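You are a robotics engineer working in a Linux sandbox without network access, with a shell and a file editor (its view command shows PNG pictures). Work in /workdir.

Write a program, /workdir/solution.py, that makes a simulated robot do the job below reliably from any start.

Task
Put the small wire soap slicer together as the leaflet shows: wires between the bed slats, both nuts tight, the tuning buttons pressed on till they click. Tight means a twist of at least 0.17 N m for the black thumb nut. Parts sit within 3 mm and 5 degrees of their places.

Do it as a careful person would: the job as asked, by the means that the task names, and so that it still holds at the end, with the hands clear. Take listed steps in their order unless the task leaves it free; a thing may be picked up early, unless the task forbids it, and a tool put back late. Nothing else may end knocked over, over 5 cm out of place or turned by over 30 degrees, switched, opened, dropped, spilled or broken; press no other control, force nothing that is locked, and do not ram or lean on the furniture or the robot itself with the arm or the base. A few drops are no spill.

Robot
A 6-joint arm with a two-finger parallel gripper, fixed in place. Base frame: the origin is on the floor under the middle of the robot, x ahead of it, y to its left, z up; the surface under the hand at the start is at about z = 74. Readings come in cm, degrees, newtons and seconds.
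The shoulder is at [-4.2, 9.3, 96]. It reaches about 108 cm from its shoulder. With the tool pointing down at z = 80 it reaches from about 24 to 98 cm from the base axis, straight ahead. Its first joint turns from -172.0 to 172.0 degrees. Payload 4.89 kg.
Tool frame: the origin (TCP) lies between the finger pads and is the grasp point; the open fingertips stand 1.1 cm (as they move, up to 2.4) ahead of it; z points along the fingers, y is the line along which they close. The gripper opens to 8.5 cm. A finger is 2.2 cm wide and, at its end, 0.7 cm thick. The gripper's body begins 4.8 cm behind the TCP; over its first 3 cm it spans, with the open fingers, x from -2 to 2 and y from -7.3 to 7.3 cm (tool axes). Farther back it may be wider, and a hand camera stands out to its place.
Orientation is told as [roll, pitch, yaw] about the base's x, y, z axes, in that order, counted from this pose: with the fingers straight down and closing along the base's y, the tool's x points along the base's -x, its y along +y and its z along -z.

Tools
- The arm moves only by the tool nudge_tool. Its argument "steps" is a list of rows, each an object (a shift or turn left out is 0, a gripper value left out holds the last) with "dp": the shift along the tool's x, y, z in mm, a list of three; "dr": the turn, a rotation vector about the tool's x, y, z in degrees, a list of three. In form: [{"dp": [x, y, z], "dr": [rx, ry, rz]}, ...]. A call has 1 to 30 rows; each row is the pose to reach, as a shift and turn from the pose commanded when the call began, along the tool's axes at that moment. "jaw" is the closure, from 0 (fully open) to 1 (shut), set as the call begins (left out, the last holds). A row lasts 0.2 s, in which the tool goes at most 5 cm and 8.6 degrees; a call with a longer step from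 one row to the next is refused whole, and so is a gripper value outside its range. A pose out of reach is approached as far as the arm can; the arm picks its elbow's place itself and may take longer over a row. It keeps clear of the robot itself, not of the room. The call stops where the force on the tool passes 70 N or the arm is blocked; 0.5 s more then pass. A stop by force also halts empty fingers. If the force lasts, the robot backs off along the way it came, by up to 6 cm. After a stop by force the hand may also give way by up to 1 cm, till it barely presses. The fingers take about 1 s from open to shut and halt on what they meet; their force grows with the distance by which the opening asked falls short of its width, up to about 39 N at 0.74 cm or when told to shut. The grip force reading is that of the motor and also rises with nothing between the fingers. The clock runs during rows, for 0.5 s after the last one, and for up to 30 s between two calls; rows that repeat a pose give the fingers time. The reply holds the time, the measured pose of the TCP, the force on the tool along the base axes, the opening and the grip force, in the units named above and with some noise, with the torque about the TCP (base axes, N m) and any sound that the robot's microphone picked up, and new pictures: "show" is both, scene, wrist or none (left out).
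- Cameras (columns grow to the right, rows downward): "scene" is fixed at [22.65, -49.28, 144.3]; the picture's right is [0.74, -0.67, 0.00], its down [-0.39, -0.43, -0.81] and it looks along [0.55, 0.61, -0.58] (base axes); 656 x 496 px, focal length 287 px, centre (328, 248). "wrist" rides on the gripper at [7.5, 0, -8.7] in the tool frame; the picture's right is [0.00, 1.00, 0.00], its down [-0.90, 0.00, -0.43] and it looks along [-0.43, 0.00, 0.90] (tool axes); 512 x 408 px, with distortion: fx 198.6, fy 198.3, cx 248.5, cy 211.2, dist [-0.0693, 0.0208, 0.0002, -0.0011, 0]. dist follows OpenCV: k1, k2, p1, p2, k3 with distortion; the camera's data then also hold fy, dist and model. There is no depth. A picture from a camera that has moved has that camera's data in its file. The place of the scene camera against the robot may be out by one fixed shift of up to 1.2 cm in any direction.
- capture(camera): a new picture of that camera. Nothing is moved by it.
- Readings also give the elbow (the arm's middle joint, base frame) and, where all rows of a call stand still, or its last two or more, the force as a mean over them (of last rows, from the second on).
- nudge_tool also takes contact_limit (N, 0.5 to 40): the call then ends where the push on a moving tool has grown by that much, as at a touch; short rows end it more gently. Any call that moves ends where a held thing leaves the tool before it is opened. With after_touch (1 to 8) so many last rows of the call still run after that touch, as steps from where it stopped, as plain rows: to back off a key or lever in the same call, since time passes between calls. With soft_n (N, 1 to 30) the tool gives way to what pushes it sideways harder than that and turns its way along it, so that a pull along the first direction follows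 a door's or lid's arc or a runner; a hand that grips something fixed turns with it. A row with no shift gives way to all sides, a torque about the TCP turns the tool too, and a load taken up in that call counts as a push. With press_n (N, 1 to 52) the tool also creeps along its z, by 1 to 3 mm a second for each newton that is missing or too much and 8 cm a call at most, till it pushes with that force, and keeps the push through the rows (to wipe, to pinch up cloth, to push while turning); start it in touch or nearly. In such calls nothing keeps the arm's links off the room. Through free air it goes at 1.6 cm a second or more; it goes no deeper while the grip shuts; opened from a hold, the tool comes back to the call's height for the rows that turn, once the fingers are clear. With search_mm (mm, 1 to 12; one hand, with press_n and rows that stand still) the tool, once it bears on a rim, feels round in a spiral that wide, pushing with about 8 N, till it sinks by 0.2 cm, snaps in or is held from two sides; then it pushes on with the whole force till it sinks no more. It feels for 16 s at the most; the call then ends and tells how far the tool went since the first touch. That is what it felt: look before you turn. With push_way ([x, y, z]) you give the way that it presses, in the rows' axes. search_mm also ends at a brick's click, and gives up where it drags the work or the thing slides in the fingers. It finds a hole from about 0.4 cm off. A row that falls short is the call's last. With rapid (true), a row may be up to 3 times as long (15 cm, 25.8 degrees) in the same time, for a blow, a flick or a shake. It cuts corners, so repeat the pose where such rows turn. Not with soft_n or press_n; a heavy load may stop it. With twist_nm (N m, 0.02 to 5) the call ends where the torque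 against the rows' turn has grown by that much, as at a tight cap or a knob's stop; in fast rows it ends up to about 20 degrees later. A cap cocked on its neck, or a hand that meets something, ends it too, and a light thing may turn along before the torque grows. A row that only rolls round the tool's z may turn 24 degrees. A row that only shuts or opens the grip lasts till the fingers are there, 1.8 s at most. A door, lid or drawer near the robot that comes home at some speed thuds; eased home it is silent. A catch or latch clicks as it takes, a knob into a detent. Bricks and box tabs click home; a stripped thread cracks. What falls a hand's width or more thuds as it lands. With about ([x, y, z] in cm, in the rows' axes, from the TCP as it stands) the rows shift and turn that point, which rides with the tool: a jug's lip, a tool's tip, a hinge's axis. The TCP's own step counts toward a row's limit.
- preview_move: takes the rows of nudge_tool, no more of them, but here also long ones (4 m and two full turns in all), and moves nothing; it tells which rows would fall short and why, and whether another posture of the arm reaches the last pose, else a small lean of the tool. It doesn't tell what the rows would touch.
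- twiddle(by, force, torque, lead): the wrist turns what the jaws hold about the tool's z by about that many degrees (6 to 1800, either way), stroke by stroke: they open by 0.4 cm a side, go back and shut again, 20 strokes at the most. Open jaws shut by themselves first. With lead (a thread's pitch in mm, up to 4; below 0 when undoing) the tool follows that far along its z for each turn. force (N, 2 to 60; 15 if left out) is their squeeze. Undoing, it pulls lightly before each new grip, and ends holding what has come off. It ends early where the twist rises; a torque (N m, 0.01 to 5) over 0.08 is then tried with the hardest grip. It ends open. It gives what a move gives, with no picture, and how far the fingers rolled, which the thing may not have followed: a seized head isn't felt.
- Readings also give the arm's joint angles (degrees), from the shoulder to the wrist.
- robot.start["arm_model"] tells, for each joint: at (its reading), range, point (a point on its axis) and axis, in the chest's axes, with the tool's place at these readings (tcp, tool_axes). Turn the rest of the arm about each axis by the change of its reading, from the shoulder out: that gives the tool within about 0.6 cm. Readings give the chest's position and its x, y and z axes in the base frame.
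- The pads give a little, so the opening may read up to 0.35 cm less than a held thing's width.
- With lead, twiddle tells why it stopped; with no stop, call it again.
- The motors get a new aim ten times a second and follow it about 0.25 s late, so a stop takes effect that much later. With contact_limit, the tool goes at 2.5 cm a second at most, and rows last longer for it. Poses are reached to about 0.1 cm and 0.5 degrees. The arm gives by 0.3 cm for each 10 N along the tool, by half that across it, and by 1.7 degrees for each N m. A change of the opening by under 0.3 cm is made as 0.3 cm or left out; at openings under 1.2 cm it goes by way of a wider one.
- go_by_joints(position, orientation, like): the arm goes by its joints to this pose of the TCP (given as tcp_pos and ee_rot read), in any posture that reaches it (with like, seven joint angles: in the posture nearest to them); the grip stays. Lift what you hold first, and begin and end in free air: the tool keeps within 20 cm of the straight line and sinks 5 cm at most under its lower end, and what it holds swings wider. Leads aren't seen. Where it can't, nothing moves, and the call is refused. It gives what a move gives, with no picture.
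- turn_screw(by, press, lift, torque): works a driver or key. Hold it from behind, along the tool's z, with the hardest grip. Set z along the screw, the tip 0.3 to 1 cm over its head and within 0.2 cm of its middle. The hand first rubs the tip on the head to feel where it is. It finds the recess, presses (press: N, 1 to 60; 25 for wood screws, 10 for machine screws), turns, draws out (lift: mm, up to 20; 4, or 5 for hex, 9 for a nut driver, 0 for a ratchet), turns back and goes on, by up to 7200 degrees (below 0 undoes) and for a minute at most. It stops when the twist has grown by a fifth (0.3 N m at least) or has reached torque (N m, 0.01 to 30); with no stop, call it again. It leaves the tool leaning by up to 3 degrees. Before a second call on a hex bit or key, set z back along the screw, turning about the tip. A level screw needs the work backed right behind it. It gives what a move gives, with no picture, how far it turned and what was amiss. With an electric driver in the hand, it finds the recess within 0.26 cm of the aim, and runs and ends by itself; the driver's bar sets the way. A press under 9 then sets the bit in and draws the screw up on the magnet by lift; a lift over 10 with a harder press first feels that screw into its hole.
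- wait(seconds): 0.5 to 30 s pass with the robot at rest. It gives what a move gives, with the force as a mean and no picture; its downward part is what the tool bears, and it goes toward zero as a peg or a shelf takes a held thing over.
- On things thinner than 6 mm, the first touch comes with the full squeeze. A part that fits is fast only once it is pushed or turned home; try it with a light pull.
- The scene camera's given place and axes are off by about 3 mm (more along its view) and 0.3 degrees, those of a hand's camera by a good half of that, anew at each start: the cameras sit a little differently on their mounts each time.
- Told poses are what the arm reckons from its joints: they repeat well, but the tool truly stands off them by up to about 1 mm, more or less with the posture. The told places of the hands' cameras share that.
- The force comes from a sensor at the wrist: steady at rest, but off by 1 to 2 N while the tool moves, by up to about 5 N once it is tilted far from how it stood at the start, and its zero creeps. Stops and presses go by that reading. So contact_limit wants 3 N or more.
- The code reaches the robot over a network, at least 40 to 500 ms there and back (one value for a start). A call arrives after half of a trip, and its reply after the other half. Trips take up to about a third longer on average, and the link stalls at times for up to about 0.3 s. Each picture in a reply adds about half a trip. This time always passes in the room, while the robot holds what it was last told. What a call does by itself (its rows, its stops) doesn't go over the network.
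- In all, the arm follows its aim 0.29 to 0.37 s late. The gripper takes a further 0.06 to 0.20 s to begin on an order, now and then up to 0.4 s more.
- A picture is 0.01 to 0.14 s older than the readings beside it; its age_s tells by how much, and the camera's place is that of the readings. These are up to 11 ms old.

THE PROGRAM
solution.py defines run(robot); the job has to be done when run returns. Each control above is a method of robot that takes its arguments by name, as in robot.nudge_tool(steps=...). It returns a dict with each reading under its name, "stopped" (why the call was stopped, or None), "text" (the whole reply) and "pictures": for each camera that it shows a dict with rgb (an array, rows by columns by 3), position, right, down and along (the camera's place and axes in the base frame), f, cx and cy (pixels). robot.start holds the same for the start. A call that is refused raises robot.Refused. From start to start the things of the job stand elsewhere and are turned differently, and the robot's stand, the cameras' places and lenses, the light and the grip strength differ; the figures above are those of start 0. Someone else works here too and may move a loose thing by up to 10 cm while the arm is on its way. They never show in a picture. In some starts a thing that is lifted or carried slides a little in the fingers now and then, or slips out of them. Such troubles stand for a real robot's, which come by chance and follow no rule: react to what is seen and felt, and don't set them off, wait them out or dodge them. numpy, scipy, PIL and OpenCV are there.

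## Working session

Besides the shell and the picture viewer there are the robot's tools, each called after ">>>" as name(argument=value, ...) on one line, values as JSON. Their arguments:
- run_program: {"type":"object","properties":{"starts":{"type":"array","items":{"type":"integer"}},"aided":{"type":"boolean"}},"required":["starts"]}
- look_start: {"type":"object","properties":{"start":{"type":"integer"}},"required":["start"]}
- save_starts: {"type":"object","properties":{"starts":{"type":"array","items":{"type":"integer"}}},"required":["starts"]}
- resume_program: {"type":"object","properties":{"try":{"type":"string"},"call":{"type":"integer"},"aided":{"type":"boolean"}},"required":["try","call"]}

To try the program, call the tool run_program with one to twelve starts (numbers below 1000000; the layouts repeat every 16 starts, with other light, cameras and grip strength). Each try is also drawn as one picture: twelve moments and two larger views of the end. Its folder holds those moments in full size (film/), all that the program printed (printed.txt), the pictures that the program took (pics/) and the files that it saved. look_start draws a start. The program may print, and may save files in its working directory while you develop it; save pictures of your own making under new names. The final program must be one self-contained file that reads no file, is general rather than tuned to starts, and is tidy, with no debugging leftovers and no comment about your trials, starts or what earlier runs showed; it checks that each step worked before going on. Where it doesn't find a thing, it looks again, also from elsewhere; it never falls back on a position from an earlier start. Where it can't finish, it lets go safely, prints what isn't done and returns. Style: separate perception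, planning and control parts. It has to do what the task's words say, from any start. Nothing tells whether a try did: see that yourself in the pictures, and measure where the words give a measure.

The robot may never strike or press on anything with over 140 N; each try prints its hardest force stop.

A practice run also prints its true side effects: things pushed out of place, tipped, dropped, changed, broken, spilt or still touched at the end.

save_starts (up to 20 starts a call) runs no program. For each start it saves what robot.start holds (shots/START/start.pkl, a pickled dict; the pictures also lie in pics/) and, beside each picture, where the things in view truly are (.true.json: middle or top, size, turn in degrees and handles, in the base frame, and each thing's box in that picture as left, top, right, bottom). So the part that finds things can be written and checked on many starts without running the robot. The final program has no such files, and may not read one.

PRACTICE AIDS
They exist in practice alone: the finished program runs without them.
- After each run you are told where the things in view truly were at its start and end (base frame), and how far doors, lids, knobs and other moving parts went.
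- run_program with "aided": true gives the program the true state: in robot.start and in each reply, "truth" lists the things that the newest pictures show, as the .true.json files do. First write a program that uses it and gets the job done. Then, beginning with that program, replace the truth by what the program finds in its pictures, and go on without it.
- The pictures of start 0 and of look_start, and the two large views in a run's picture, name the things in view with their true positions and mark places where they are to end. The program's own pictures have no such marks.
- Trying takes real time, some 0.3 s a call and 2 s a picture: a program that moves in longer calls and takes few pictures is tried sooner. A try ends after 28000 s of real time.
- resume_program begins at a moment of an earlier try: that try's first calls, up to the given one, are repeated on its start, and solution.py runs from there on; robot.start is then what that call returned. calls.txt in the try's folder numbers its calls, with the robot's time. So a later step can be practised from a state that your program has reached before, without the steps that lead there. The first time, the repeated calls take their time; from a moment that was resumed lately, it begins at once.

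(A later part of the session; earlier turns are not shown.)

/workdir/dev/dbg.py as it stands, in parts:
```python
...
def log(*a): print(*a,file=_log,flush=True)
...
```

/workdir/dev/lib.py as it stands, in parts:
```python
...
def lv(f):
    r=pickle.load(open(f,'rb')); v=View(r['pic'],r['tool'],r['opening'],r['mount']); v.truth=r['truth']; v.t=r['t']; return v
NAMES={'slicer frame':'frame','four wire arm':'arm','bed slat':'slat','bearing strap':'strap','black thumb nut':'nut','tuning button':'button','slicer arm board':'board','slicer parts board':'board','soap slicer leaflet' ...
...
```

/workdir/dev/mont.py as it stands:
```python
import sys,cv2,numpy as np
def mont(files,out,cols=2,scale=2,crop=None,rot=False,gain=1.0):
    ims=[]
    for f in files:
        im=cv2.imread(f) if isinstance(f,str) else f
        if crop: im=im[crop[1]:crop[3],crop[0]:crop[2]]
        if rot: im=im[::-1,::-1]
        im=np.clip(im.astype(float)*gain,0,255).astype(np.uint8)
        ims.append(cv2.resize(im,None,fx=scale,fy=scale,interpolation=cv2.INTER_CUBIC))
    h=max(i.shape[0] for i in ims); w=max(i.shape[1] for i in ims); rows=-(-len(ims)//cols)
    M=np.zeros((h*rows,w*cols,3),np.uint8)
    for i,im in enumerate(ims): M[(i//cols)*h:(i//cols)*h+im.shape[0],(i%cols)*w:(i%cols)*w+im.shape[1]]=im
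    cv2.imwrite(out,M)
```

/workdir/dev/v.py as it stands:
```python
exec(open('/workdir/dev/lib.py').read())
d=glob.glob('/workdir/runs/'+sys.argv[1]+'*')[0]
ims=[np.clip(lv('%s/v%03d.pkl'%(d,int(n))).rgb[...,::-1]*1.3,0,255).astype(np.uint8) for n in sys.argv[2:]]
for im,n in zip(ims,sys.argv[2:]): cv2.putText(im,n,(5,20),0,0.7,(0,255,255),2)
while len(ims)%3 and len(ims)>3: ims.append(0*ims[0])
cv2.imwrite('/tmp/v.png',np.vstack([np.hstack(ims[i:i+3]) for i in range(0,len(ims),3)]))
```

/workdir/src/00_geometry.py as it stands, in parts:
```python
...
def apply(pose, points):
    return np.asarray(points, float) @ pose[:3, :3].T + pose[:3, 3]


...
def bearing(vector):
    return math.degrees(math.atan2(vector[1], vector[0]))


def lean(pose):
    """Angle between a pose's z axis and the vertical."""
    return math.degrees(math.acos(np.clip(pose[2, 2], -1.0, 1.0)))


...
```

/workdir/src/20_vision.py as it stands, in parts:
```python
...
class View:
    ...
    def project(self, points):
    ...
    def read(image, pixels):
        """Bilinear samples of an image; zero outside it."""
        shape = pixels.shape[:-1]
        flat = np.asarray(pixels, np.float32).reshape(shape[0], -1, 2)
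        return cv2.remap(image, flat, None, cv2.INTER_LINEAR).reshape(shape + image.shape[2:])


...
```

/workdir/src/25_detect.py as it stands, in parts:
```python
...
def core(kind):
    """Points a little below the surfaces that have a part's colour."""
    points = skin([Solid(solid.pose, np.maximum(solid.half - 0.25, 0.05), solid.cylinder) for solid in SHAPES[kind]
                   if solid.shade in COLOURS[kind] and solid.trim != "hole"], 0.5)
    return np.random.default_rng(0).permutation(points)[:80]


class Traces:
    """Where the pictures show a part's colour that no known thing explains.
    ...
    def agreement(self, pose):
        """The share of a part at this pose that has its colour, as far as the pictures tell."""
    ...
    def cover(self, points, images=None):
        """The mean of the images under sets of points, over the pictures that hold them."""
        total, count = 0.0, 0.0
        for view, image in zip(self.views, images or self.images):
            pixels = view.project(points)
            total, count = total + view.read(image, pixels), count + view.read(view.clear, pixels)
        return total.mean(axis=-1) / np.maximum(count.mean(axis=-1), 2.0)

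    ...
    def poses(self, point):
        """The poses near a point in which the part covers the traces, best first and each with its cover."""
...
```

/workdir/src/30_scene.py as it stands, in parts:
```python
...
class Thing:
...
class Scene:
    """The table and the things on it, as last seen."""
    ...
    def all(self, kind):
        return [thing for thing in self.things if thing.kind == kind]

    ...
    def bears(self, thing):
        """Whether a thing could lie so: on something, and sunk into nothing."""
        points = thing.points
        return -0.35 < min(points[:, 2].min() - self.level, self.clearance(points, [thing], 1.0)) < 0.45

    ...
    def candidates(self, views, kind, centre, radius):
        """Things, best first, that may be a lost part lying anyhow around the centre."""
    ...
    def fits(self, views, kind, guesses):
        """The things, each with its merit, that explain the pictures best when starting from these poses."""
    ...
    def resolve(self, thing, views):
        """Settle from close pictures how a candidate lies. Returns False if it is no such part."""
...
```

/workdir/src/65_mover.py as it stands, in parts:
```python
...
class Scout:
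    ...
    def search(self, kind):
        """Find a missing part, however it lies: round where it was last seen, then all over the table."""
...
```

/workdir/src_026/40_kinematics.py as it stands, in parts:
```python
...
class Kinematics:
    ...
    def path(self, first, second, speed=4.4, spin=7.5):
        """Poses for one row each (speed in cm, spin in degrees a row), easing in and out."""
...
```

>>> run_program(starts=[64,67,75,78], aided=true)

```text
start 64: the program ran to its end; ended at 2120 s after 728 calls; force stops 0; side effects: none; picture: runs/027_start64/film.png
truly, at the start (base frame, cm): slicer frame middle [52.0, 44.7, 76.8], turned 162.0 degrees; four wire arm middle [32.3, 69.2, 81.0], turned -38.0 degrees; bed slat middle [71.7, 34.0, 76.7], turned -45.0 degrees; bed slat middle [75.0, 30.7, 76.7], turned -45.0 degrees; bed slat middle [78.3, 27.4, 76.7], turned -45.0 degrees; bed slat middle [81.6, 24.1, 76.7], turned -45.0 degrees; bed slat middle [85.0, 20.8, 76.7], turned -45.0 degrees; bearing strap middle [82.8, 5.7, 74.4], turned -122.0 degrees; bearing strap middle [59.7, 13.2, 74.4], turned -135.0 degrees; tuning button middle [17.0, 63.1, 75.5], turned -38.0 degrees; tuning button middle [21.3, 59.7, 75.5], turned -38.0 degrees; tuning button middle [25.6, 56.3, 75.5], turned -38.0 degrees; tuning button middle [29.9, 52.9, 75.5], turned -38.0 degrees; black thumb nut middle [61.9, 23.1, 75.5], turned -45.0 degrees; black thumb nut middle [74.0, 11.0, 75.5], turned -45.0 degrees; slicer arm board middle [29.9, 66.2, 74.4], turned -38.0 degrees
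truly, at the end (base frame, cm): slicer frame middle [52.1, 44.6, 76.8], turned 162.0 degrees; four wire arm middle [52.6, 46.2, 82.8], turned 162.0 degrees; bed slat middle [58.0, 44.2, 78.1], turned 162.0 degrees; bed slat middle [55.2, 45.1, 78.1], turned 162.0 degrees; bed slat middle [52.5, 45.9, 78.1], turned 162.0 degrees; bed slat middle [49.8, 46.8, 78.1], turned 162.0 degrees; bed slat middle [47.0, 47.7, 78.1], turned 162.0 degrees; bearing strap middle [40.0, 41.0, 78.4], turned -18.0 degrees; bearing strap middle [59.7, 34.5, 78.4], turned 162.0 degrees; tuning button middle [51.1, 55.2, 79.7], turned -99.0 degrees; tuning button middle [53.8, 54.3, 79.7], turned -87.0 degrees; tuning button middle [56.5, 53.4, 79.7], turned -99.0 degrees; tuning button middle [59.2, 52.5, 79.7], turned -62.0 degrees; black thumb nut middle [58.9, 32.0, 79.6], turned 93.0 degrees; black thumb nut middle [39.1, 38.4, 79.6], turned 79.0 degrees; soap slicer leaflet middle [75.6, 61.4, 87.3], turned -45.0 degrees
Trying again: the slat slipped from the fingers.
Trying again: the slat slipped from the fingers.
Trying again: the arm slipped from the fingers.
Trying again: the strap slipped from the fingers.
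Trying again: the nut is not where it was.
Trying again: the nut slipped from the fingers.
Trying again: the nut slipped from the fingers.
Trying again: the button slipped from the fingers.
Trying again: the button slipped from the fingers.
Trying again: the button slipped from the fingers.
The slicer is assembled.

start 67: the program ran to its end; ended at 360 s after 149 calls; force stops 0; side effects: none; picture: runs/027_start67/film.png
truly, at the start (base frame, cm): slicer frame middle [55.2, 62.8, 76.8], turned 51.0 degrees; four wire arm middle [32.5, 85.7, 81.0], turned -49.0 degrees; bed slat middle [75.2, 52.5, 76.7], turned 99.0 degrees; bed slat middle [79.6, 47.3, 76.7], turned -47.0 degrees; bed slat middle [82.9, 43.9, 76.7], turned -47.0 degrees; bed slat middle [86.1, 40.5, 76.7], turned -47.0 degrees; bed slat middle [89.3, 37.1, 76.7], turned -47.0 degrees; bearing strap middle [91.9, 22.6, 74.4], turned -27.0 degrees; bearing strap middle [67.9, 29.0, 75.2], turned -63.0 degrees; tuning button middle [15.1, 81.9, 75.5], turned -33.0 degrees; tuning button middle [19.9, 78.3, 75.5], turned -49.0 degrees; tuning button middle [23.6, 74.2, 75.5], turned -49.0 degrees; tuning button middle [27.2, 70.1, 75.5], turned -49.0 degrees; black thumb nut middle [66.4, 40.0, 75.5], turned -47.0 degrees; black thumb nut middle [78.1, 27.7, 75.5], turned -47.0 degrees
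truly, at the end (base frame, cm): slicer frame middle [55.2, 62.6, 76.8], turned 53.0 degrees; four wire arm middle [33.1, 85.1, 81.0], turned -46.0 degrees; bed slat middle [52.9, 57.2, 78.1], turned 54.0 degrees; bed slat middle [54.6, 59.5, 78.1], turned 53.0 degrees; bed slat middle [56.3, 61.8, 78.1], turned 53.0 degrees; bed slat middle [58.1, 64.1, 78.1], turned 53.0 degrees; bed slat middle [59.8, 66.4, 78.1], turned 53.0 degrees; bearing strap middle [91.9, 22.6, 74.4], turned -27.0 degrees; bearing strap middle [67.9, 29.0, 75.2], turned -63.0 degrees; tuning button middle [15.1, 81.9, 75.5], turned -33.0 degrees; tuning button middle [19.9, 78.3, 75.5], turned -49.0 degrees; tuning button middle [23.5, 74.2, 75.5], turned -49.0 degrees; tuning button middle [27.2, 70.1, 75.5], turned -49.0 degrees; black thumb nut middle [78.1, 27.7, 75.5], turned -47.0 degrees; slicer arm board middle [29.6, 83.2, 74.4], turned -49.0 degrees; soap slicer leaflet middle [73.2, 86.4, 87.3], turned -56.0 degrees
Trying again: the slat slipped from the fingers.
Trying again: the slat slipped from the fingers.
Trying again: the robot refused a move (row 1 steps farther than a row can; nothing moved).
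Trying again: there is no free spot for the arm.
Trying again: there is no free spot for the arm.
Trying again: there is no free spot for the arm.
Trying again: there is no free spot for the arm.
Trying again: there is no free spot for the arm.
Trying again: there is no free spot for the arm.
Trying again: there is no free spot for the arm.
Trying again: there is no free spot for the arm.
Trying again: there is no free spot for the arm.
Giving up: the arm could not be put in place.
Not done: 1 of 1 arm seats are empty; 2 of 2 strap seats are empty; 2 of 2 nut seats are empty; 4 of 4 button seats are empty.

start 75: the program ran to its end; ended at 3437 s after 1079 calls; force stops 0; side effects: wc nut on the floor; picture: runs/027_start75/film.png
truly, at the start (base frame, cm): slicer frame middle [55.8, 44.1, 76.8], turned -46.0 degrees; four wire arm middle [37.7, 67.7, 81.0], turned -37.0 degrees; bed slat middle [75.2, 37.6, 76.7], turned -45.0 degrees; bed slat middle [78.5, 34.3, 76.7], turned -45.0 degrees; bed slat middle [81.8, 30.9, 76.7], turned -45.0 degrees; bed slat middle [85.2, 27.6, 76.7], turned -45.0 degrees; bed slat middle [88.5, 24.3, 76.7], turned -45.0 degrees; bearing strap middle [89.4, 13.3, 74.4], turned 44.0 degrees; bearing strap middle [60.0, 20.9, 75.0], turned 104.0 degrees; tuning button middle [22.6, 61.2, 75.5], turned -37.0 degrees; tuning button middle [25.7, 59.4, 75.5], turned -161.0 degrees; tuning button middle [31.4, 54.6, 75.5], turned -37.0 degrees; tuning button middle [35.8, 51.3, 75.5], turned -37.0 degrees; black thumb nut middle [64.6, 25.7, 75.5], turned 148.0 degrees; black thumb nut middle [77.5, 14.6, 75.5], turned -45.0 degrees
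truly, at the end (base frame, cm): slicer frame middle [55.8, 44.1, 76.8], turned -46.0 degrees; four wire arm middle [54.5, 42.9, 82.8], turned -46.0 degrees; bed slat middle [50.9, 47.3, 78.1], turned -47.0 degrees; bed slat middle [52.8, 45.2, 78.1], turned -47.0 degrees; bed slat middle [54.8, 43.2, 78.1], turned -46.0 degrees; bed slat middle [56.7, 41.1, 78.1], turned -46.0 degrees; bed slat middle [58.7, 39.0, 78.1], turned -46.0 degrees; bearing strap middle [68.2, 41.6, 78.4], turned -47.0 degrees; bearing strap middle [53.8, 56.6, 78.4], turned 134.0 degrees; tuning button middle [22.6, 61.2, 75.5], turned -37.0 degrees; tuning button middle [25.7, 59.4, 75.5], turned -161.0 degrees; tuning button middle [31.4, 54.6, 75.5], turned -37.0 degrees; tuning button middle [35.8, 51.3, 75.5], turned -37.0 degrees; black thumb nut middle [60.3, 37.8, 74.7], turned -123.0 degrees; slicer arm board middle [35.5, 64.7, 74.4], turned -37.0 degrees; slicer parts board middle [77.2, 26.2, 74.4], turned -45.0 degrees
Trying again: the slat slipped from the fingers.
Trying again: the slat slipped from the fingers.
Trying again: the arm slipped from the fingers.
Trying again: the arm has turned in the fingers.
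Trying again: the strap slipped from the fingers.
Trying again: the strap slipped from the fingers.
Trying again: the nut slipped from the fingers.
Trying again: the nut slipped from the fingers.
Trying again: there is no free grip on the nut.
Trying again: there is no free grip on the nut.
Trying again: there is no free grip on the nut.
Trying again: there is no free grip on the nut.
Trying again: there is no free grip on the nut.
Trying again: there is no free grip on the nut.
Trying again: there is no free grip on the nut.
Trying again: there is no free grip on the nut.
Giving up: the nut could not be put in place.
Not done: 2 of 2 nut seats are empty; 4 of 4 button seats are empty.

start 78: the program ran to its end; ended at 6818 s after 2262 calls; force stops 0; side effects: wc nut on the floor; picture: runs/027_start78/film.png
truly, at the start (base frame, cm): slicer frame middle [56.1, 69.1, 76.8], turned 41.0 degrees; four wire arm middle [36.7, 91.8, 81.0], turned -30.0 degrees; bed slat middle [75.2, 58.8, 76.7], turned -45.0 degrees; bed slat middle [78.5, 55.5, 76.7], turned -45.0 degrees; bed slat middle [81.8, 52.2, 76.7], turned -45.0 degrees; bed slat middle [85.2, 48.9, 76.7], turned -45.0 degrees; bed slat middle [88.5, 45.5, 76.7], turned -45.0 degrees; bearing strap middle [53.8, 47.4, 74.4], turned -90.0 degrees; bearing strap middle [83.7, 30.2, 74.4], turned -8.0 degrees; tuning button middle [22.4, 83.6, 75.5], turned -30.0 degrees; tuning button middle [27.2, 80.8, 75.5], turned -30.0 degrees; tuning button middle [31.2, 80.6, 75.5], turned 7.0 degrees; tuning button middle [38.7, 75.5, 75.5], turned -135.0 degrees; black thumb nut middle [63.5, 47.8, 75.5], turned -179.0 degrees; black thumb nut middle [77.5, 35.8, 75.5], turned -45.0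 degrees
truly, at the end (base frame, cm): slicer frame middle [53.6, 65.7, 76.8], turned 65.0 degrees; four wire arm middle [55.1, 64.9, 82.8], turned 65.0 degrees; bed slat middle [52.3, 59.9, 78.1], turned 65.0 degrees; bed slat middle [53.6, 62.5, 78.1], turned 65.0 degrees; bed slat middle [54.8, 65.1, 78.1], turned 65.0 degrees; bed slat middle [56.0, 67.7, 78.1], turned 64.0 degrees; bed slat middle [57.3, 70.3, 78.1], turned 65.0 degrees; bearing strap middle [42.4, 59.4, 78.4], turned -115.0 degrees; bearing strap middle [51.4, 78.2, 78.4], turned -115.0 degrees; tuning button middle [22.5, 83.6, 75.5], turned -30.0 degrees; tuning button middle [27.2, 80.9, 75.5], turned -30.0 degrees; tuning button middle [31.3, 80.6, 75.5], turned 7.0 degrees; tuning button middle [38.8, 75.6, 75.5], turned -135.0 degrees; black thumb nut middle [9.1, -25.0, 1.3], turned 110.0 degrees; black thumb nut middle [40.2, 60.5, 79.6], turned -31.0 degrees; slicer arm board middle [34.9, 88.6, 74.4], turned -30.0 degrees
Trying again: the slat slipped from the fingers.
Trying again: the slat slipped from the fingers.
Trying again: the slat is not where it was.
Trying again: the arm slipped from the fingers.
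Trying again: the strap slipped from the fingers.
Trying again: the nut slipped from the fingers.
Trying again: the nut slipped from the fingers.
Trying again: no nut was found.
Trying again: no nut was found.
Trying again: no nut was found.
Trying again: no nut was found.
Trying again: no nut was found.
Trying again: no nut was found.
Trying again: no nut was found.
Trying again: no nut was found.
Trying again: no nut was found.
Trying again: no nut was found.
Giving up: the nut could not be put in place.
Not done: 1 of 2 nut seats are empty; 4 of 4 button seats are empty.
```

```bash
cd /workdir && python dev/sum.py 027 | cut -c1-700; grep -n -B16 -A8 -m1 'refused' runs/027_start67/log.txt | cut -c1-170
```

```text
027_start64 mount [ 0.04 -0.04 -0.07 -0.11 -0.04  0.18] missing [] 
 slat | DROP !the slat slipped from the fingers SEARCH resT76.14/0.6 0.0(-1,-3) | DROP !the slat slipped from the fingers SEARCH resT77.08/164.4 STAND_UP SET_DOWN SEARCH resT76.07/90.4 STAND_UP SET_DOWN SEARCH resT74.71/0.0 -0.02(2,-2) | -0.07(0,9) | 0.01(0,5) | -0.0(2,1) 
 arm | DROP !the arm slipped from the fingers SEARCH resT74.72/0.0 -0.05(5,3) 
 strap | DROP !the strap slipped from the fingers SEARCH resT73.91/0.0 -0.02(2,2) | -0.04(-1,-4) 
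 nut | !the nut is not where it was SEARCH resF75.49/90.0 resT74.70/0.0 DROP !the nut slipped from the fingers SEARCH resT74.72/0.0 0.6(-3,6) NOTHREAD FEEL T0.36 | DROP !the nut slipped from the fingers SEARCH resT73.91/0.0 0.57(-1,7) T0.29 
 button | DROP heard: thud' !the button slipped from the fingers SEARCH resT74.68/0.0 DROP heard: thud' !the button slipped from the fingers SEARCH resF75.40/90.0 resF82.21/90.0 resF78.91/90.0 resT74.83/88.6 STAND_UP SET_DOWN SEARCH resT74.61/3.8 0.14(-4,-1) click | DROP heard: thud' !the button slipped from the fingers SEARCH resT74.68/1.2 0.56(2,3) FEEL click | 0.69(2,-5) FEEL click | 0.63(1,1) FEEL click
027_start67 mount [-0.08  0.02  0.04 -0.11 -0.1   0.24] missing [] 
 slat | DRAW_FRAME_NEARER DROP !the slat slipped from the fingers SEARCH resT74.19/0.0 DROP !the slat slipped from the fingers SEARCH resT74.19/0.0 0.0(1,3) | -0.0(6,-1) | 0.03(2,0) | 0.03(-3,-5) | 0.03(5,-3) 
 arm | DROP !the robot refused a move (row 1 steps farther than a row can SET_DOWN !there is no free spot for the arm SET_DOWN !there is no free spot for the arm SET_DOWN !there is no free spot for the arm SET_DOWN !there is no free spot for the arm SET_DOWN !there is no free spot for the arm SET_DOWN !there is no free spot for the arm SET_DOWN !there is no free spot for the arm SET_DOWN !there is no free spot for the arm SET_DOWN !there is no free spot for the arm SET_DOWN !there is no free spot for the arm LET_GO
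027_start75 mount [-0.04 -0.15 -0.12 -0.05  0.06  0.04] missing [] 
 slat | DROP !the slat slipped from the fingers SEARCH resT73.83/0.0 DROP !the slat slipped from the fingers SEARCH resT75.98/90.6 STAND_UP SET_DOWN SEARCH resT73.85/0.0 -0.01(2,4) | -0.03(-2,-2) | 0.07(3,-1) | -0.01(2,2) | -0.01(-5,-4) 
 arm | DROP !the arm slipped from the fingers SEARCH resT77.13/10.7 !the arm has turned in the fingers SET_DOWN SEARCH resT73.86/0.1 0.97(-3,1) -0.0(4,2) 
 strap | DROP heard: thud' !the strap slipped from the fingers SEARCH resT74.62/0.0 !the strap slipped from the fingers SEARCH resT74.71/1.5 0.02(0,-6) | -0.07(5,3) 
 nut | DROP heard: thud' !the nut slipped from the fingers SEARCH heard: thud, resF77.32/90.0 resF74.08/38.0 resF75.07/90.0 resF75.48/90.0 resF75.00/90.0 resF75.03/90.0 resF75.11/90.0 resF74.40/38.0 resF75.05/90.0 resF75.00/90.0 resF84.21/90.0 resF80.85/90.0 DROP heard: thud' !the nut slipped from the fingers SEARCH resT73.82/0.0 STAND_UP !there is no free grip on the nut SEARCH resF75.46/0.0 resF75.68/90.0 resF76.13/90.0 resF77.29/90.0 resF75.02/90.0 resF74.09/38.0 resF75.00/90.0 resF75.01/90.0 resF75.02/90.0 resF74.45/38.0 resF75.34/90.0 resF75.13/90.0 resF83.87/90.0 resF76.90/90.0 resF81.25/90.0 STAND_UP !there is no free grip on the nut SEARCH resT73.82/0.0 STAND_UP !there is no free gri
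027_start78 mount [ 0.23 -0.01 -0.03 -0.    0.03 -0.32] missing [] 
 slat | DRAW_FRAME_NEARER DROP !the slat slipped from the fingers SEARCH resT73.83/0.0 0.07(-5,4) | DROP !the slat slipped from the fingers SEARCH resT73.86/0.0 0.01(2,-7) | 0.04(2,0) | 0.0(-3,-5) | !the slat is not where it was SEARCH resT74.65/0.0 0.05(2,-5) 
 arm | DROP !the arm slipped from the fingers SEARCH resT74.66/0.0 0.03(-5,-2) 
 strap | DROP !the strap slipped from the fingers SEARCH resT74.67/89.0 STAND_UP SET_DOWN SEARCH resT74.63/2.0 1.42(4,5) -0.07(-6,4) | -0.06(-3,-1) 
 nut | DROP heard: thud' !the nut slipped from the fingers SEARCH resT76.19/179.2 STAND_UP SET_DOWN SEARCH resT75.94/89.6 STAND_UP SET_DOWN SEARCH resT74.65/0.0 DROP heard: thud, !the nut slipped from the fingers SEARCH heard: thud' resF74.11/38.0 resF74.10/38.0 resF78.36/90.0 resF74.45/38.0 resF75.01/90.0 resF74.11/38.0 resF77.50/90.0 resF80.12/90.0 resF78.40/38.0 resF75.01/90.0 resF75.02/90.0 resF75.03/90.0 resF75.81/90.0 resF74.36/38.0 resF75.10/90.0 resF75.01/90.0 resF75.02/90.0 resF75.09/90.0 0.49(3,-11) T0.33 | SEARCH resF75.03/90.0 resF74.10/38.0 resF78.71/90.0 resF75.09/90.0 resF74.11/38.0 resF74.10/38.0 resF77.15/90.0 resF78.11/90.0 resF75.02/90.0 resF75.03/90.0 resF75.02/90.0 resF7
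259-  fit ['slat'] [40] [ 0.02 -0.04 -0.02  0.12  0.04 -0.02] s0.96 n129 [59.70 66.35 76.38|53.3 0.1]
260-< mount True
261-> install arm [0.00 -1.70 2.60|0.0 0.0]
262-> mount arm[32.44 85.63 75.05|-48.8 0.1] [0.00 -1.70 2.60|0.0 0.0]
263-> pick arm[32.44 85.63 75.05|-48.8 0.1]
264-    #137 334s nudge19 {'jaw': 0.53} z17.91 F[ 0.3 -0.2 -0.2] Tz0.00 w4.01 g0 
265-    #138 335s nudge1 {'show': 'wrist'} z17.90 F[ 0.3 -0.2 -0.1] Tz-0.01 w4.01 g0 
266-  fit ['arm'] [41] [-0.03 -0.05 -0.   -0.01  0.02 -0.03] s0.87 n527 [32.39 85.61 75.00|-48.8 0.0]
267-    #139 336s nudge3  z15.43 F[-0.2 -0.6  0.2] Tz0.00 w4.01 g0 
268-    #140 338s nudge5 {'contact_limit': 6} z13.44 F[-0.3  0.3 -0.2] Tz0.02 w4.01 g0 
269-    #141 340s nudge3 {'jaw': 1.0} z13.45 F[ 0.1  0.1 -0. ] Tz-0.03 w1.60 g30 
270-    #142 341s nudge3  z15.87 F[ 0.  -0.1 -4.5] Tz-0.01 w1.60 g30 
271-> lower_onto [0.00 -1.70 2.60|0.0 0.0]
272-DROP arm 14 18
273-    #143 343s nudge12  z20.66 F[-0.1  0.4 -0.8] Tz0.00 w0.00 g24 ['stopped in row 6: the held thing left the tool; the commanded pose is now the measured one']
274-    #144 344s go_by  z20.66 F[ 0.   0.6 -0.5] Tz-0.01 w0.00 g24 
275:! lower_onto Mishap('the robot refused a move (row 1 steps farther than a row can; nothing moved)')
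276-! mount Mishap('the robot refused a move (row 1 steps farther than a row can; nothing moved)')
277-> set_down
278-> resting_place arm[32.40 85.64 77.42|-48.8 0.0] [-0.04 0.00 12.45|180.0 179.9]
279-! resting_place Mishap('there is no free spot for the arm')
280-! set_down Mishap('there is no free spot for the arm')
281-> set_down
282-> resting_place arm[32.40 85.64 77.42|-48.8 0.0] [-0.04 0.00 12.45|180.0 179.9]
283-! resting_place Mishap('there is no free spot for the arm')
```

```bash
cd /workdir && for s in 75 78; do echo == $s; grep -n -B4 -A14 'DROP nut' runs/027_start$s/log.txt | grep -v "'jaw': 0.0\|'show'" | cut -c1-190; done; grep -n -B12 -A12 -m1 'turned in the fingers' runs/027_start75/log.txt | cut -c1-170
```

```text
== 75
550-    #300 804s nudge5 {'contact_limit': 6} z3.35 F[0.5 0.1 0.3] Tz0.01 w3.28 g0 
551-    #301 806s nudge3 {'jaw': 1.0} z3.37 F[ 0.4 -0.   0. ] Tz0.01 w2.45 g31 
552-    #302 808s nudge3  z5.81 F[ 0.4 -0.3 -0.9] Tz0.00 w2.45 g31 
553-> lower_onto [-10.40 9.90 4.90|162.0 0.0]
554:DROP nut 6 20
555-    #303 810s nudge4  z17.80 F[ 0.  -0.1 -0.6] Tz0.00 w2.45 g31 
556-    #304 811s nudge3 {'jaw': 0.49} z19.51 F[ 0.6 -0.5 -0.8] Tz0.01 w4.32 g0 ['heard: thud']
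557-! lower_onto Mishap('the nut slipped from the fingers')
558-! mount Mishap('the nut slipped from the fingers')
559-> search nut
566-  fit ['frame'] [88, 89, 90] [-0.04  0.01 -0.    0.01  0.01 -0.07] s0.86 n3992 [55.76 44.08 73.82|-46.3 0.0]
567-> candidates nut [63.602 29.198 91.511]
568-< candidates []
--
746-    #438 1251s nudge5 {'contact_limit': 6} z3.29 F[ 0.  -0.8 -0.6] Tz0.02 w3.24 g0 
747-    #439 1253s nudge3 {'jaw': 1.0} z3.32 F[-0.1 -0.6 -0.6] Tz0.03 w2.41 g31 
748-    #440 1254s nudge3  z5.84 F[ 0.1 -0.2 -1.3] Tz0.01 w2.41 g31 
749-> lower_onto [-10.40 9.90 4.90|162.0 0.0]
750:DROP nut 11 22
751-    #441 1258s nudge9  z19.44 F[-0.1 -0.3 -1. ] Tz0.01 w2.41 g31 
752-    #442 1259s nudge3 {'jaw': 0.49} z19.44 F[ 0.  -0.2 -1.2] Tz0.01 w4.32 g0 ['heard: thud']
753-! lower_onto Mishap('the nut slipped from the fingers')
754-! mount Mishap('the nut slipped from the fingers')
755-> search nut
762-  fit ['frame'] [147, 148, 149] [-0.01  0.02  0.01  0.03 -0.01  0.  ] s0.86 n3674 [55.76 44.09 73.83|-46.3 0.0]
763-> candidates nut [68.638 32.411 91.49 ]
764-< candidates ['nut[60.31 38.13 76.58|45.0 90.0]', 'nut[49.44 63.04 74.82|135.0 38.0]']
== 78
499-    #269 690s nudge5 {'contact_limit': 6} z3.30 F[ 0.3  0.3 -0.1] Tz-0.03 w3.28 g0 
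500-    #270 692s nudge3 {'jaw': 1.0} z3.32 F[0.4 0.3 0.2] Tz-0.02 w2.48 g42 
501-    #271 693s nudge3  z5.84 F[ 0.5  0.5 -0.8] Tz-0.05 w2.48 g42 
502-> lower_onto [-10.40 9.90 4.90|-18.0 0.0]
503:DROP nut 6 13
504-    #272 695s nudge4  z17.74 F[ 0.3  0.2 -0.5] Tz-0.06 w2.48 g41 
505-    #273 697s nudge3 {'jaw': 0.49} z19.40 F[0.2 0.3 0.1] Tz-0.04 w4.37 g0 ['heard: thud']
506-! lower_onto Mishap('the nut slipped from the fingers')
507-! mount Mishap('the nut slipped from the fingers')
508-> search nut
515-  fit ['frame'] [79, 80, 81] [-0.03  0.03  0.01  0.04 -0.1   0.02] s0.85 n3661 [53.56 65.76 73.84|64.6 0.1]
516-> candidates nut [58.496 50.643 91.464]
517-< candidates ['nut[63.33 45.20 75.10|90.0 90.0]', 'nut[40.64 74.44 74.46|-135.0 38.0]', 'nut[76.95 37.46 74.26|0.0 38.0]']
--
617-    #338 880s nudge5 {'contact_limit': 6} z3.30 F[0.3 0.6 0.1] Tz-0.03 w3.28 g0 
618-    #339 882s nudge3 {'jaw': 1.0} z3.31 F[0.3 0.7 0.3] Tz-0.02 w2.48 g42 
619-    #340 884s nudge3  z5.79 F[ 0.2  0.2 -0.5] Tz-0.06 w2.48 g42 
620-> lower_onto [-10.40 9.90 4.90|-18.0 0.0]
621:DROP nut 10 12
622-    #341 886s nudge8  z17.38 F[ 0.2  0.4 -0.4] Tz-0.04 w2.48 g42 
623-    #342 888s nudge3 {'jaw': 0.49} z17.39 F[0.7 0.7 0. ] Tz-0.06 w4.37 g0 ['heard: thud, thud']
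624-! lower_onto Mishap('the nut slipped from the fingers')
625-! mount Mishap('the nut slipped from the fingers')
626-> search nut
633-  fit ['frame'] [98, 99, 100] [ 0.03  0.02 -0.02  0.02 -0.12  0.03] s0.85 n4434 [53.56 65.75 73.81|64.6 0.1]
634-> candidates nut [41.805 59.375 89.464]
635-< candidates ['nut[40.49 75.41 74.11|-90.0 38.0]', 'nut[28.80 80.78 74.10|180.0 38.0]', 'nut[73.22 65.37 78.36|0.0 90.0]']
332-    #177 486s nudge7 {'jaw': 0.53} z19.76 F[-0.2 -1.  -0.1] Tz0.00 w4.00 g0 
333-    #178 488s nudge1 {'show': 'wrist'} z19.75 F[-0.4 -0.6 -0.4] Tz0.00 w4.00 g0 
334-  fit ['arm'] [51, 52] [-0.01  0.02  0.02 -0.02 -0.07 -0.04] s0.91 n996 [49.59 49.91 77.15|-46.7 10.7]
335-    #179 490s nudge3  z17.31 F[ 0.  -0.9 -0.1] Tz0.01 w4.00 g0 
336-    #180 491s nudge5 {'contact_limit': 6} z15.37 F[-0.2 -0.9 -0.3] Tz0.01 w4.00 g0 
337-    #181 494s nudge3 {'jaw': 1.0} z15.38 F[-0.2 -0.9 -0.4] Tz-0.01 w1.58 g31 
338-    #182 495s nudge3  z17.79 F[-0.9  0.  -4.8] Tz-0.04 w1.58 g31 
339-> lower_onto [0.00 -1.70 2.60|0.0 0.0]
340-    #183 497s nudge5  z18.27 F[-2.8  2.7 -4. ] Tz-0.18 w1.58 g31 
341-    #184 498s nudge1 {'show': 'wrist'} z18.28 F[-2.7  2.7 -3.7] Tz-0.17 w1.58 g31 
342-  fit ['arm'] [53] [ 0.15 -0.02  0.03 -0.06  0.33  0.15] s0.15 n415 [54.52 42.83 79.87|-46.4 0.7]
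343-  fit ['arm'] [53] [ 0.11 -0.01  0.03  0.03 -1.1  -0.18] s0.12 n421 [54.50 42.87 79.28|-46.7 0.8]
344:! lower_onto Mishap('the arm has turned in the fingers')
345-! mount Mishap('the arm has turned in the fingers')
346-> set_down
347-> resting_place arm[54.43 42.96 79.84|-46.5 0.4] [-0.08 0.00 12.43|180.0 179.9]
348-< resting_place [18.34 81.97 86.21|-135.0 179.9] part [18.38 82.01 73.77|45.0 0.0]
349-    #185 505s nudge20  z16.18 F[-2.4 -4.3 22.3] Tz-0.03 w1.58 g31 
350-    #186 507s nudge13 {'contact_limit': 4} z15.74 F[ 0.5  0.  -4.5] Tz0.00 w1.55 g31 ["stopped in row 3: the force on the tool changed by as much as was asked; the co
351-> release
352-    #187 508s go_by  z15.77 F[ 0.  -0.6 -4.3] Tz0.01 w1.55 g31 
353-    #188 510s nudge3 {'jaw': 0.53} z15.77 F[-0.  -0.1 -1. ] Tz0.00 w4.00 g0 
354-    #189 511s nudge3  z19.26 F[ 0.2 -0.4 -0.1] Tz0.00 w4.00 g0 
355-> search arm
356-    #190 515s nudge14 {'jaw': 0.0} z22.80 F[ 0.5  0.1 -0.5] Tz0.01 w8.53 g0 
```

```bash
cd /workdir && python - <<'E'
import glob,re
n=0
for f in sorted(glob.glob('runs/*/log.txt')):
    L=open(f).read().split('\n'); kind=''; picks=0
    for i,l in enumerate(L):
        if l.startswith('> pick'): kind=l.split()[2].split('[')[0] if len(l.split())>2 else ''; picks+=1
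        if 'left the tool' in l:
            prev=[x for x in L[max(0,i-6):i] if x.startswith('    #')][-2:]
            print(f[5:16],kind,'pick',picks,'|',[re.search(r' (\d+)s (\w+).* z(\S+)',x).groups() for x in prev+[l]],re.search(r'row \d+',l)[0] if 'row' in l else '', 'thud' if 'thud' in l+L[i+1] else '')
E
ls -d runs/*/ | wc -l; ls runs/*/log.txt | wc -l; python dev/v.py 027_start75 51 53 147
```

```text
023_start53 nut pick 9 | [('309', 'nudge3', '3.39'), ('310', 'nudge3', '5.90'), ('311', 'nudge27', '6.15')] row 1 
023_start53 nut pick 11 | [('569', 'nudge3', '3.35'), ('570', 'nudge3', '5.86'), ('574', 'nudge17', '13.47')] row 12 thud
023_start57 button pick 11 | [('790', 'nudge3', '3.27'), ('792', 'nudge3', '5.76'), ('794', 'nudge12', '11.41')] row 7 
023_start61 arm pick 8 | [('247', 'nudge3', '13.15'), ('248', 'nudge3', '15.63'), ('251', 'nudge14', '20.39')] row 9 
025_start61 button pick 15 | [('950', 'nudge3', '3.39'), ('952', 'nudge3', '5.90'), ('956', 'nudge22', '17.59')] row 14 thud
027_start67 arm pick 8 | [('340', 'nudge3', '13.45'), ('341', 'nudge3', '15.87'), ('343', 'nudge12', '20.66')] row 6 
027_start75 strap pick 12 | [('673', 'nudge3', '3.20'), ('674', 'nudge3', '5.72'), ('677', 'nudge21', '18.79')] row 6 
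62
29
```

View /tmp/v.png

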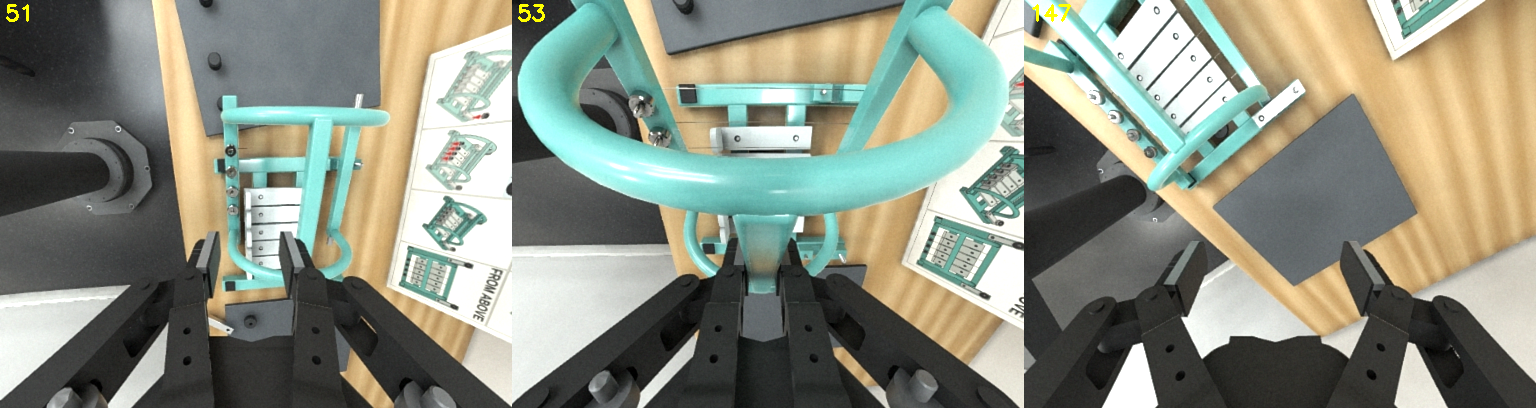

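```bash
cd /workdir && cat > dev/dumps.py <<'E'
exec(open('/workdir/dev/lib.py').read())
sh=lambda p:'[%.1f %.1f %.1f|%.0f %.0f]'%(*p[:3,3],bearing(p[:3,1]),lean(p))
def load(f):
    r=pickle.load(open(f,'rb')); sc=Scene(); sc.level,sc.table_axes,sc.table_limits=r['level'],r['axes'],r['limits']
    sc.things=[Thing(*t) for t in r['things']]; V=[lv(os.path.dirname(f)+'/v%03d.pkl'%n) for n in r['views']]
    kind=r['args'][0]; T={tuple(t['centre']):t for v in V for t in v.truth or [] if NAMES.get(t['name'])==kind}
    T=[t for c,t in T.items() if all(math.dist(c,o.centre)>1 for o in sc.all(kind))]
    return sc,V,r['args'],T
if __name__=='__main__':
  false=[]
  for f in sorted(sum((glob.glob('runs/%s*/s*_resolve.pkl'%a) for a in sys.argv[1:]),[])):
    if int(os.path.basename(f)[1:4])>230: continue
    sc,V,(kind,pose),T=load(f); th=Thing(kind,pose); near=[t for t in T if math.dist(t['centre'],th.centre)<8]
    if not near: continue
    r=sc.resolve(th,V); t=near[-1]; e=math.dist(t['centre'],th.centre)
    if not r or e>0.35 or abs(lean(th.pose)-t['tilt'])>8: print(f[5:21],kind,r,sh(th.pose),'truth',t['centre'],t['tilt'],'err %.2f'%e)
  for f in sorted(sum((glob.glob('runs/%s*/s*_candidates.pkl'%a) for a in sys.argv[1:]),[])):
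    if int(os.path.basename(f)[1:4])>230: continue
    sc,V,(kind,c,rad),T=load(f); C=sc.candidates(V,kind,c,rad); tr_=Traces(V,kind,sc)
    print(f[12:21],kind,['%s%.2f'%('*' if any(math.dist(t['centre'],th.centre)<3 for t in T) else '',tr_.cover(apply(th.pose,core(kind))[None])[0]) for th in C],'' if any(math.dist(t['centre'],th.centre)<3 for t in T for th in C) else [(t['centre'],round(math.dist(t['centre'][:2],c[:2]))) for t in T],end='; ')
E
python dev/dumps.py 027
```

```text
027_start64/s067 strap True [57.3 28.7 73.9|173 0] truth [57.3, 28.7, 74.4] 180 err 0.07
027_start64/s080 nut False [64.7 18.0 75.5|45 90] truth [63.3, 17.1, 75.5] 0 err 0.95
rt64/s012 slat ['*0.99'] ; rt64/s023 slat ['*0.92'] ; rt64/s029 slat ['*0.99', '0.39'] ; rt64/s035 slat ['*0.99'] ; rt64/s054 arm ['*0.90'] ; rt64/s064 strap ['*0.96'] ; rt64/s077 nut ['*1.00'] ; rt64/s083 nut ['*1.00', '0.29', '0.25'] ; rt64/s090 nut ['*0.94', '0.14'] ; rt64/s100 nut ['*0.93', '0.28'] ; rt64/s110 button ['*1.00', '0.82', '0.74'] ; rt64/s117 button ['0.72', '0.62', '0.52'] [([33.8, 47.9, 74.9], 13)]; rt64/s129 button ['*0.32', '0.30', '0.28'] ; rt64/s135 button ['*1.00', '0.33', '0.32'] ; rt64/s146 button ['*1.00', '0.37', '0.36'] ; rt67/s015 slat ['*1.00'] ; rt67/s022 slat ['*1.00', '0.36'] ; rt75/s012 slat ['*0.93', '0.38'] ; rt75/s019 slat ['*0.99', '0.31'] ; rt75/s025 slat ['*0.99'] ; rt75/s047 arm ['*0.41'] ; rt75/s056 arm ['*0.75'] ; rt75/s069 strap ['*0.94', '0.49'] ; rt75/s076 strap ['*0.77', '0.50'] ; rt75/s090 nut [] [([61.2, 14.6, 0.7], 15)]; rt75/s093 nut ['0.52', '0.43', '0.34'] [([61.2, 14.6, 0.7], 30)]; rt75/s105 nut ['0.47'] [([61.2, 14.6, 0.7], 20)]; rt75/s111 nut ['0.57', '0.54', '0.34'] [([61.2, 14.6, 0.7], 56)]; rt75/s125 nut ['0.35', '0.26', '0.26'] [([61.2, 14.6, 0.7], 30)]; rt75/s139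 nut ['0.50', '0.46'] [([61.2, 14.6, 0.7], 30)]; rt75/s149 nut ['*0.87', '0.18'] ; rt75/s155 nut ['0.43', '0.33', '0.11'] [([61.2, 14.6, 0.7], 19)]; rt75/s167 nut ['0.53', '0.38', '0.34'] [([61.2, 14.6, 0.7], 30)]; rt75/s179 nut [] [([61.2, 14.6, 0.7], 20)]; rt75/s182 nut ['0.56', '0.55', '0.41'] [([61.2, 14.6, 0.7], 56)]; rt75/s196 nut ['0.29', '0.29', '0.28'] [([61.2, 14.6, 0.7], 30)]; rt75/s210 nut ['0.48', '0.48', '0.45'] [([61.2, 14.6, 0.7], 30)]; rt75/s222 nut ['*0.97', '0.55', '0.32'] ; rt75/s228 nut ['0.55', '0.37', '0.34'] [([61.2, 14.6, 0.7], 23)]; rt78/s014 slat ['*0.99', '0.43'] ; rt78/s024 slat ['*0.92', '0.34'] ; rt78/s040 slat ['*0.99', '0.26', '0.22'] ; rt78/s050 arm ['*0.86'] ; rt78/s060 strap ['*0.99'] ; rt78/s066 strap ['*0.94'] ; rt78/s081 nut ['*1.00', '0.40', '0.28'] ; rt78/s087 nut ['*1.00'] ; rt78/s093 nut ['*0.95', '0.26', '0.21'] ; rt78/s100 nut ['0.37', '0.35', '0.34'] [([8.8, -23.9, 1.3], 90), ([9.1, -25.0, 1.3], 90)]; rt78/s112 nut ['0.65', '0.42', '0.29'] [([9.1, -25.0, 1.3], 101)]; rt78/s124 nut ['0.71', '0.65', '0.63'] [([9.1, -25.0, 1.3], 99)]; rt78/s136 nut ['0.65', '0.57', '0.47'] [([9.1, -25.0, 1.3], 117)]; rt78/s150 nut ['0.27', '0.23', '0.22'] [([9.1, -25.0, 1.3], 101)]; rt78/s164 nut ['0.24', '0.21', '0.20'] [([9.1, -25.0, 1.3], 101)]; rt78/s179 nut ['0.39', '0.39', '0.33'] [([9.1, -25.0, 1.3], 90)]; rt78/s191 nut ['0.60', '0.45', '0.28'] [([9.1, -25.0, 1.3], 101)]; rt78/s203 nut ['0.71', '0.58'] [([9.1, -25.0, 1.3], 99)]; rt78/s212 nut ['0.66', '0.58', '0.49'] [([9.1, -25.0, 1.3], 117)]; rt78/s226 nut ['0.25', '0.25', '0.14'] [([9.1, -25.0, 1.3], 101)]; 
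```

```bash
cd /workdir && grep -n -B12 -A7 '^< lower_onto 0.69' runs/027_start64/log.txt | cut -c1-200; python - <<'E'
exec(open('/workdir/dev/dumps.py').read().split("if __name__")[0])
sc,V,(kind,pose),T=load('runs/027_start64/s080_resolve.pkl'); print(T and [t['centre'] for t in T],[[t['centre'] for t in v.truth if 'nut' in t['name']] for v in V])
tr_=Traces(V,kind,sc); th=Thing(kind,pose); P=tr_.poses(th.centre); print([(round(c,2),sh(p)) for c,p in P[:4]])
for m,o in sc.fits(V,kind,[pose]+[p for c,p in P if c>.7*P[0][0]]): print(round(m,2),sh(o.pose),sc.bears(o),round(tr_.agreement(o.pose),2))
sc2,V2,(kind,c,rad),T=load('runs/027_start64/s117_candidates.pkl'); C=sc2.candidates(V2,kind,c,rad); print([sh(t.pose) for t in C]); t2=Traces(V2,kind,sc2)
im=np.vstack([np.hstack([np.clip(v.rgb[...,::-1]*1.3,0,255) for v in V]),np.hstack([np.dstack([i*127+128]*3) for i in tr_.images]),np.hstack([np.dstack([i*127+128]*3) for i in t2.images])]).astype(np.uint8)
for k,v in enumerate(V2):
    for t in C: cv2.circle(im,tuple(int(x) for x in v.project(t.centre)+(512*k,816)),10,(0,0,255),1)
cv2.imwrite('/tmp/v.png',im)
E
```

```text
1085-    #671 1991s nudge3  z5.45 F[-0.9  0.6  0.2] Tz0.04 w2.67 g0 
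1086-    #672 1993s nudge5 {'contact_limit': 6} z3.44 F[-0.5  0.3  0. ] Tz0.01 w2.67 g0 
1087-    #673 1995s nudge3 {'jaw': 1.0} z3.43 F[-0.4  0.4  0. ] Tz0.01 w1.75 g28 
1088-    #674 1997s nudge3  z5.93 F[ 0.   0.3 -1.1] Tz-0.01 w1.75 g28 
1089-> lower_onto [1.43 -9.80 4.85|-150.0 0.0]
1090-    #675 2002s nudge18  z9.54 F[-0.5  0.7  0.3] Tz0.02 w1.75 g27 
1091-    #676 2003s nudge1 {'show': 'wrist'} z9.55 F[-0.5  0.6  0.3] Tz0.02 w1.75 g27 
1092-  fit ['button'] [155] [-0.05  0.01 -0.04 -0.   -0.21  0.  ] s0.85 n13 [53.76 54.47 80.77|12.2 0.3]
1093-  fit ['button'] [155] [ 0.07  0.02  0.37 -0.01  0.26 -0.  ] s1.00 n13 [53.87 54.51 80.58|12.2 0.2]
1094-  fit ['frame'] [155] [-0.    0.03 -0.01 -0.02  0.02  0.08] s0.77 n982 [52.12 44.68 73.88|162.1 0.0]
1095-    #677 2005s go_by  z9.35 F[-0.3  0.6  0.3] Tz0.01 w1.75 g28 
1096-    #678 2008s nudge9 {'contact_limit': 5} z8.21 F[-0.5  0.3 -0.5] Tz0.00 w1.75 g28 ["stopped in row 7: the force on the tool changed by as much as was asked; the commanded pose now lies on the r
1097:< lower_onto 0.69 [ 0.02 -0.05  0.69  0.08 -0.28  0.06]
1098-    #679 2009s go_by  z8.24 F[-0.8  0.3 -0.5] Tz0.00 w1.75 g28 
1099-    #680 2017s nudge2 {'press_n': 8, 'search_mm': 3} z7.65 F[-0.6 -0.1  7. ] Tz0.01 w1.75 g28 ['the tool went since the first touch: [-0.07, -0.12, 0.02]', 'stopped in row 2: it sank and bears ag
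1100-> release
1101-    #681 2018s go_by  z7.65 F[-0.8  1.3  0.4] Tz0.01 w1.75 g28 
1102-    #682 2020s nudge3 {'jaw': 0.68} z7.65 F[-0.9  0.6 -0.1] Tz0.00 w2.67 g0 
1103-    #683 2022s nudge3  z11.18 F[-0.4  0.  -0.5] Tz0.01 w2.67 g0 
1104-> press_button [1.43 -9.80 4.85|-150.0 0.0]
[[63.3, 17.1, 75.5]] [[[63.3, 17.1, 75.5], [74.0, 11.0, 75.5]], [[63.3, 17.1, 75.5], [74.0, 11.0, 75.5]], [[63.3, 17.1, 75.5], [74.0, 11.0, 75.5]]]
[(np.float64(1.0), '[65.3 15.8 75.2|-45 90]'), (np.float64(1.0), '[64.6 17.5 75.3|90 90]'), (np.float64(1.0), '[65.0 17.1 74.5|45 38]'), (np.float64(1.0), '[64.6 15.5 75.3|-90 90]')]
0.35 [64.2 18.2 76.3|-133 101] True 0.9
0.29 [64.7 16.3 75.9|140 106] True 0.98
0.33 [63.2 16.2 74.0|-135 75] False 1.0
0.38 [64.8 17.2 75.2|6 59] True 0.98
['[71.3 37.2 75.4|45 90]', '[61.5 36.5 82.2|-135 90]', '[73.9 37.7 78.9|-0 90]']
```

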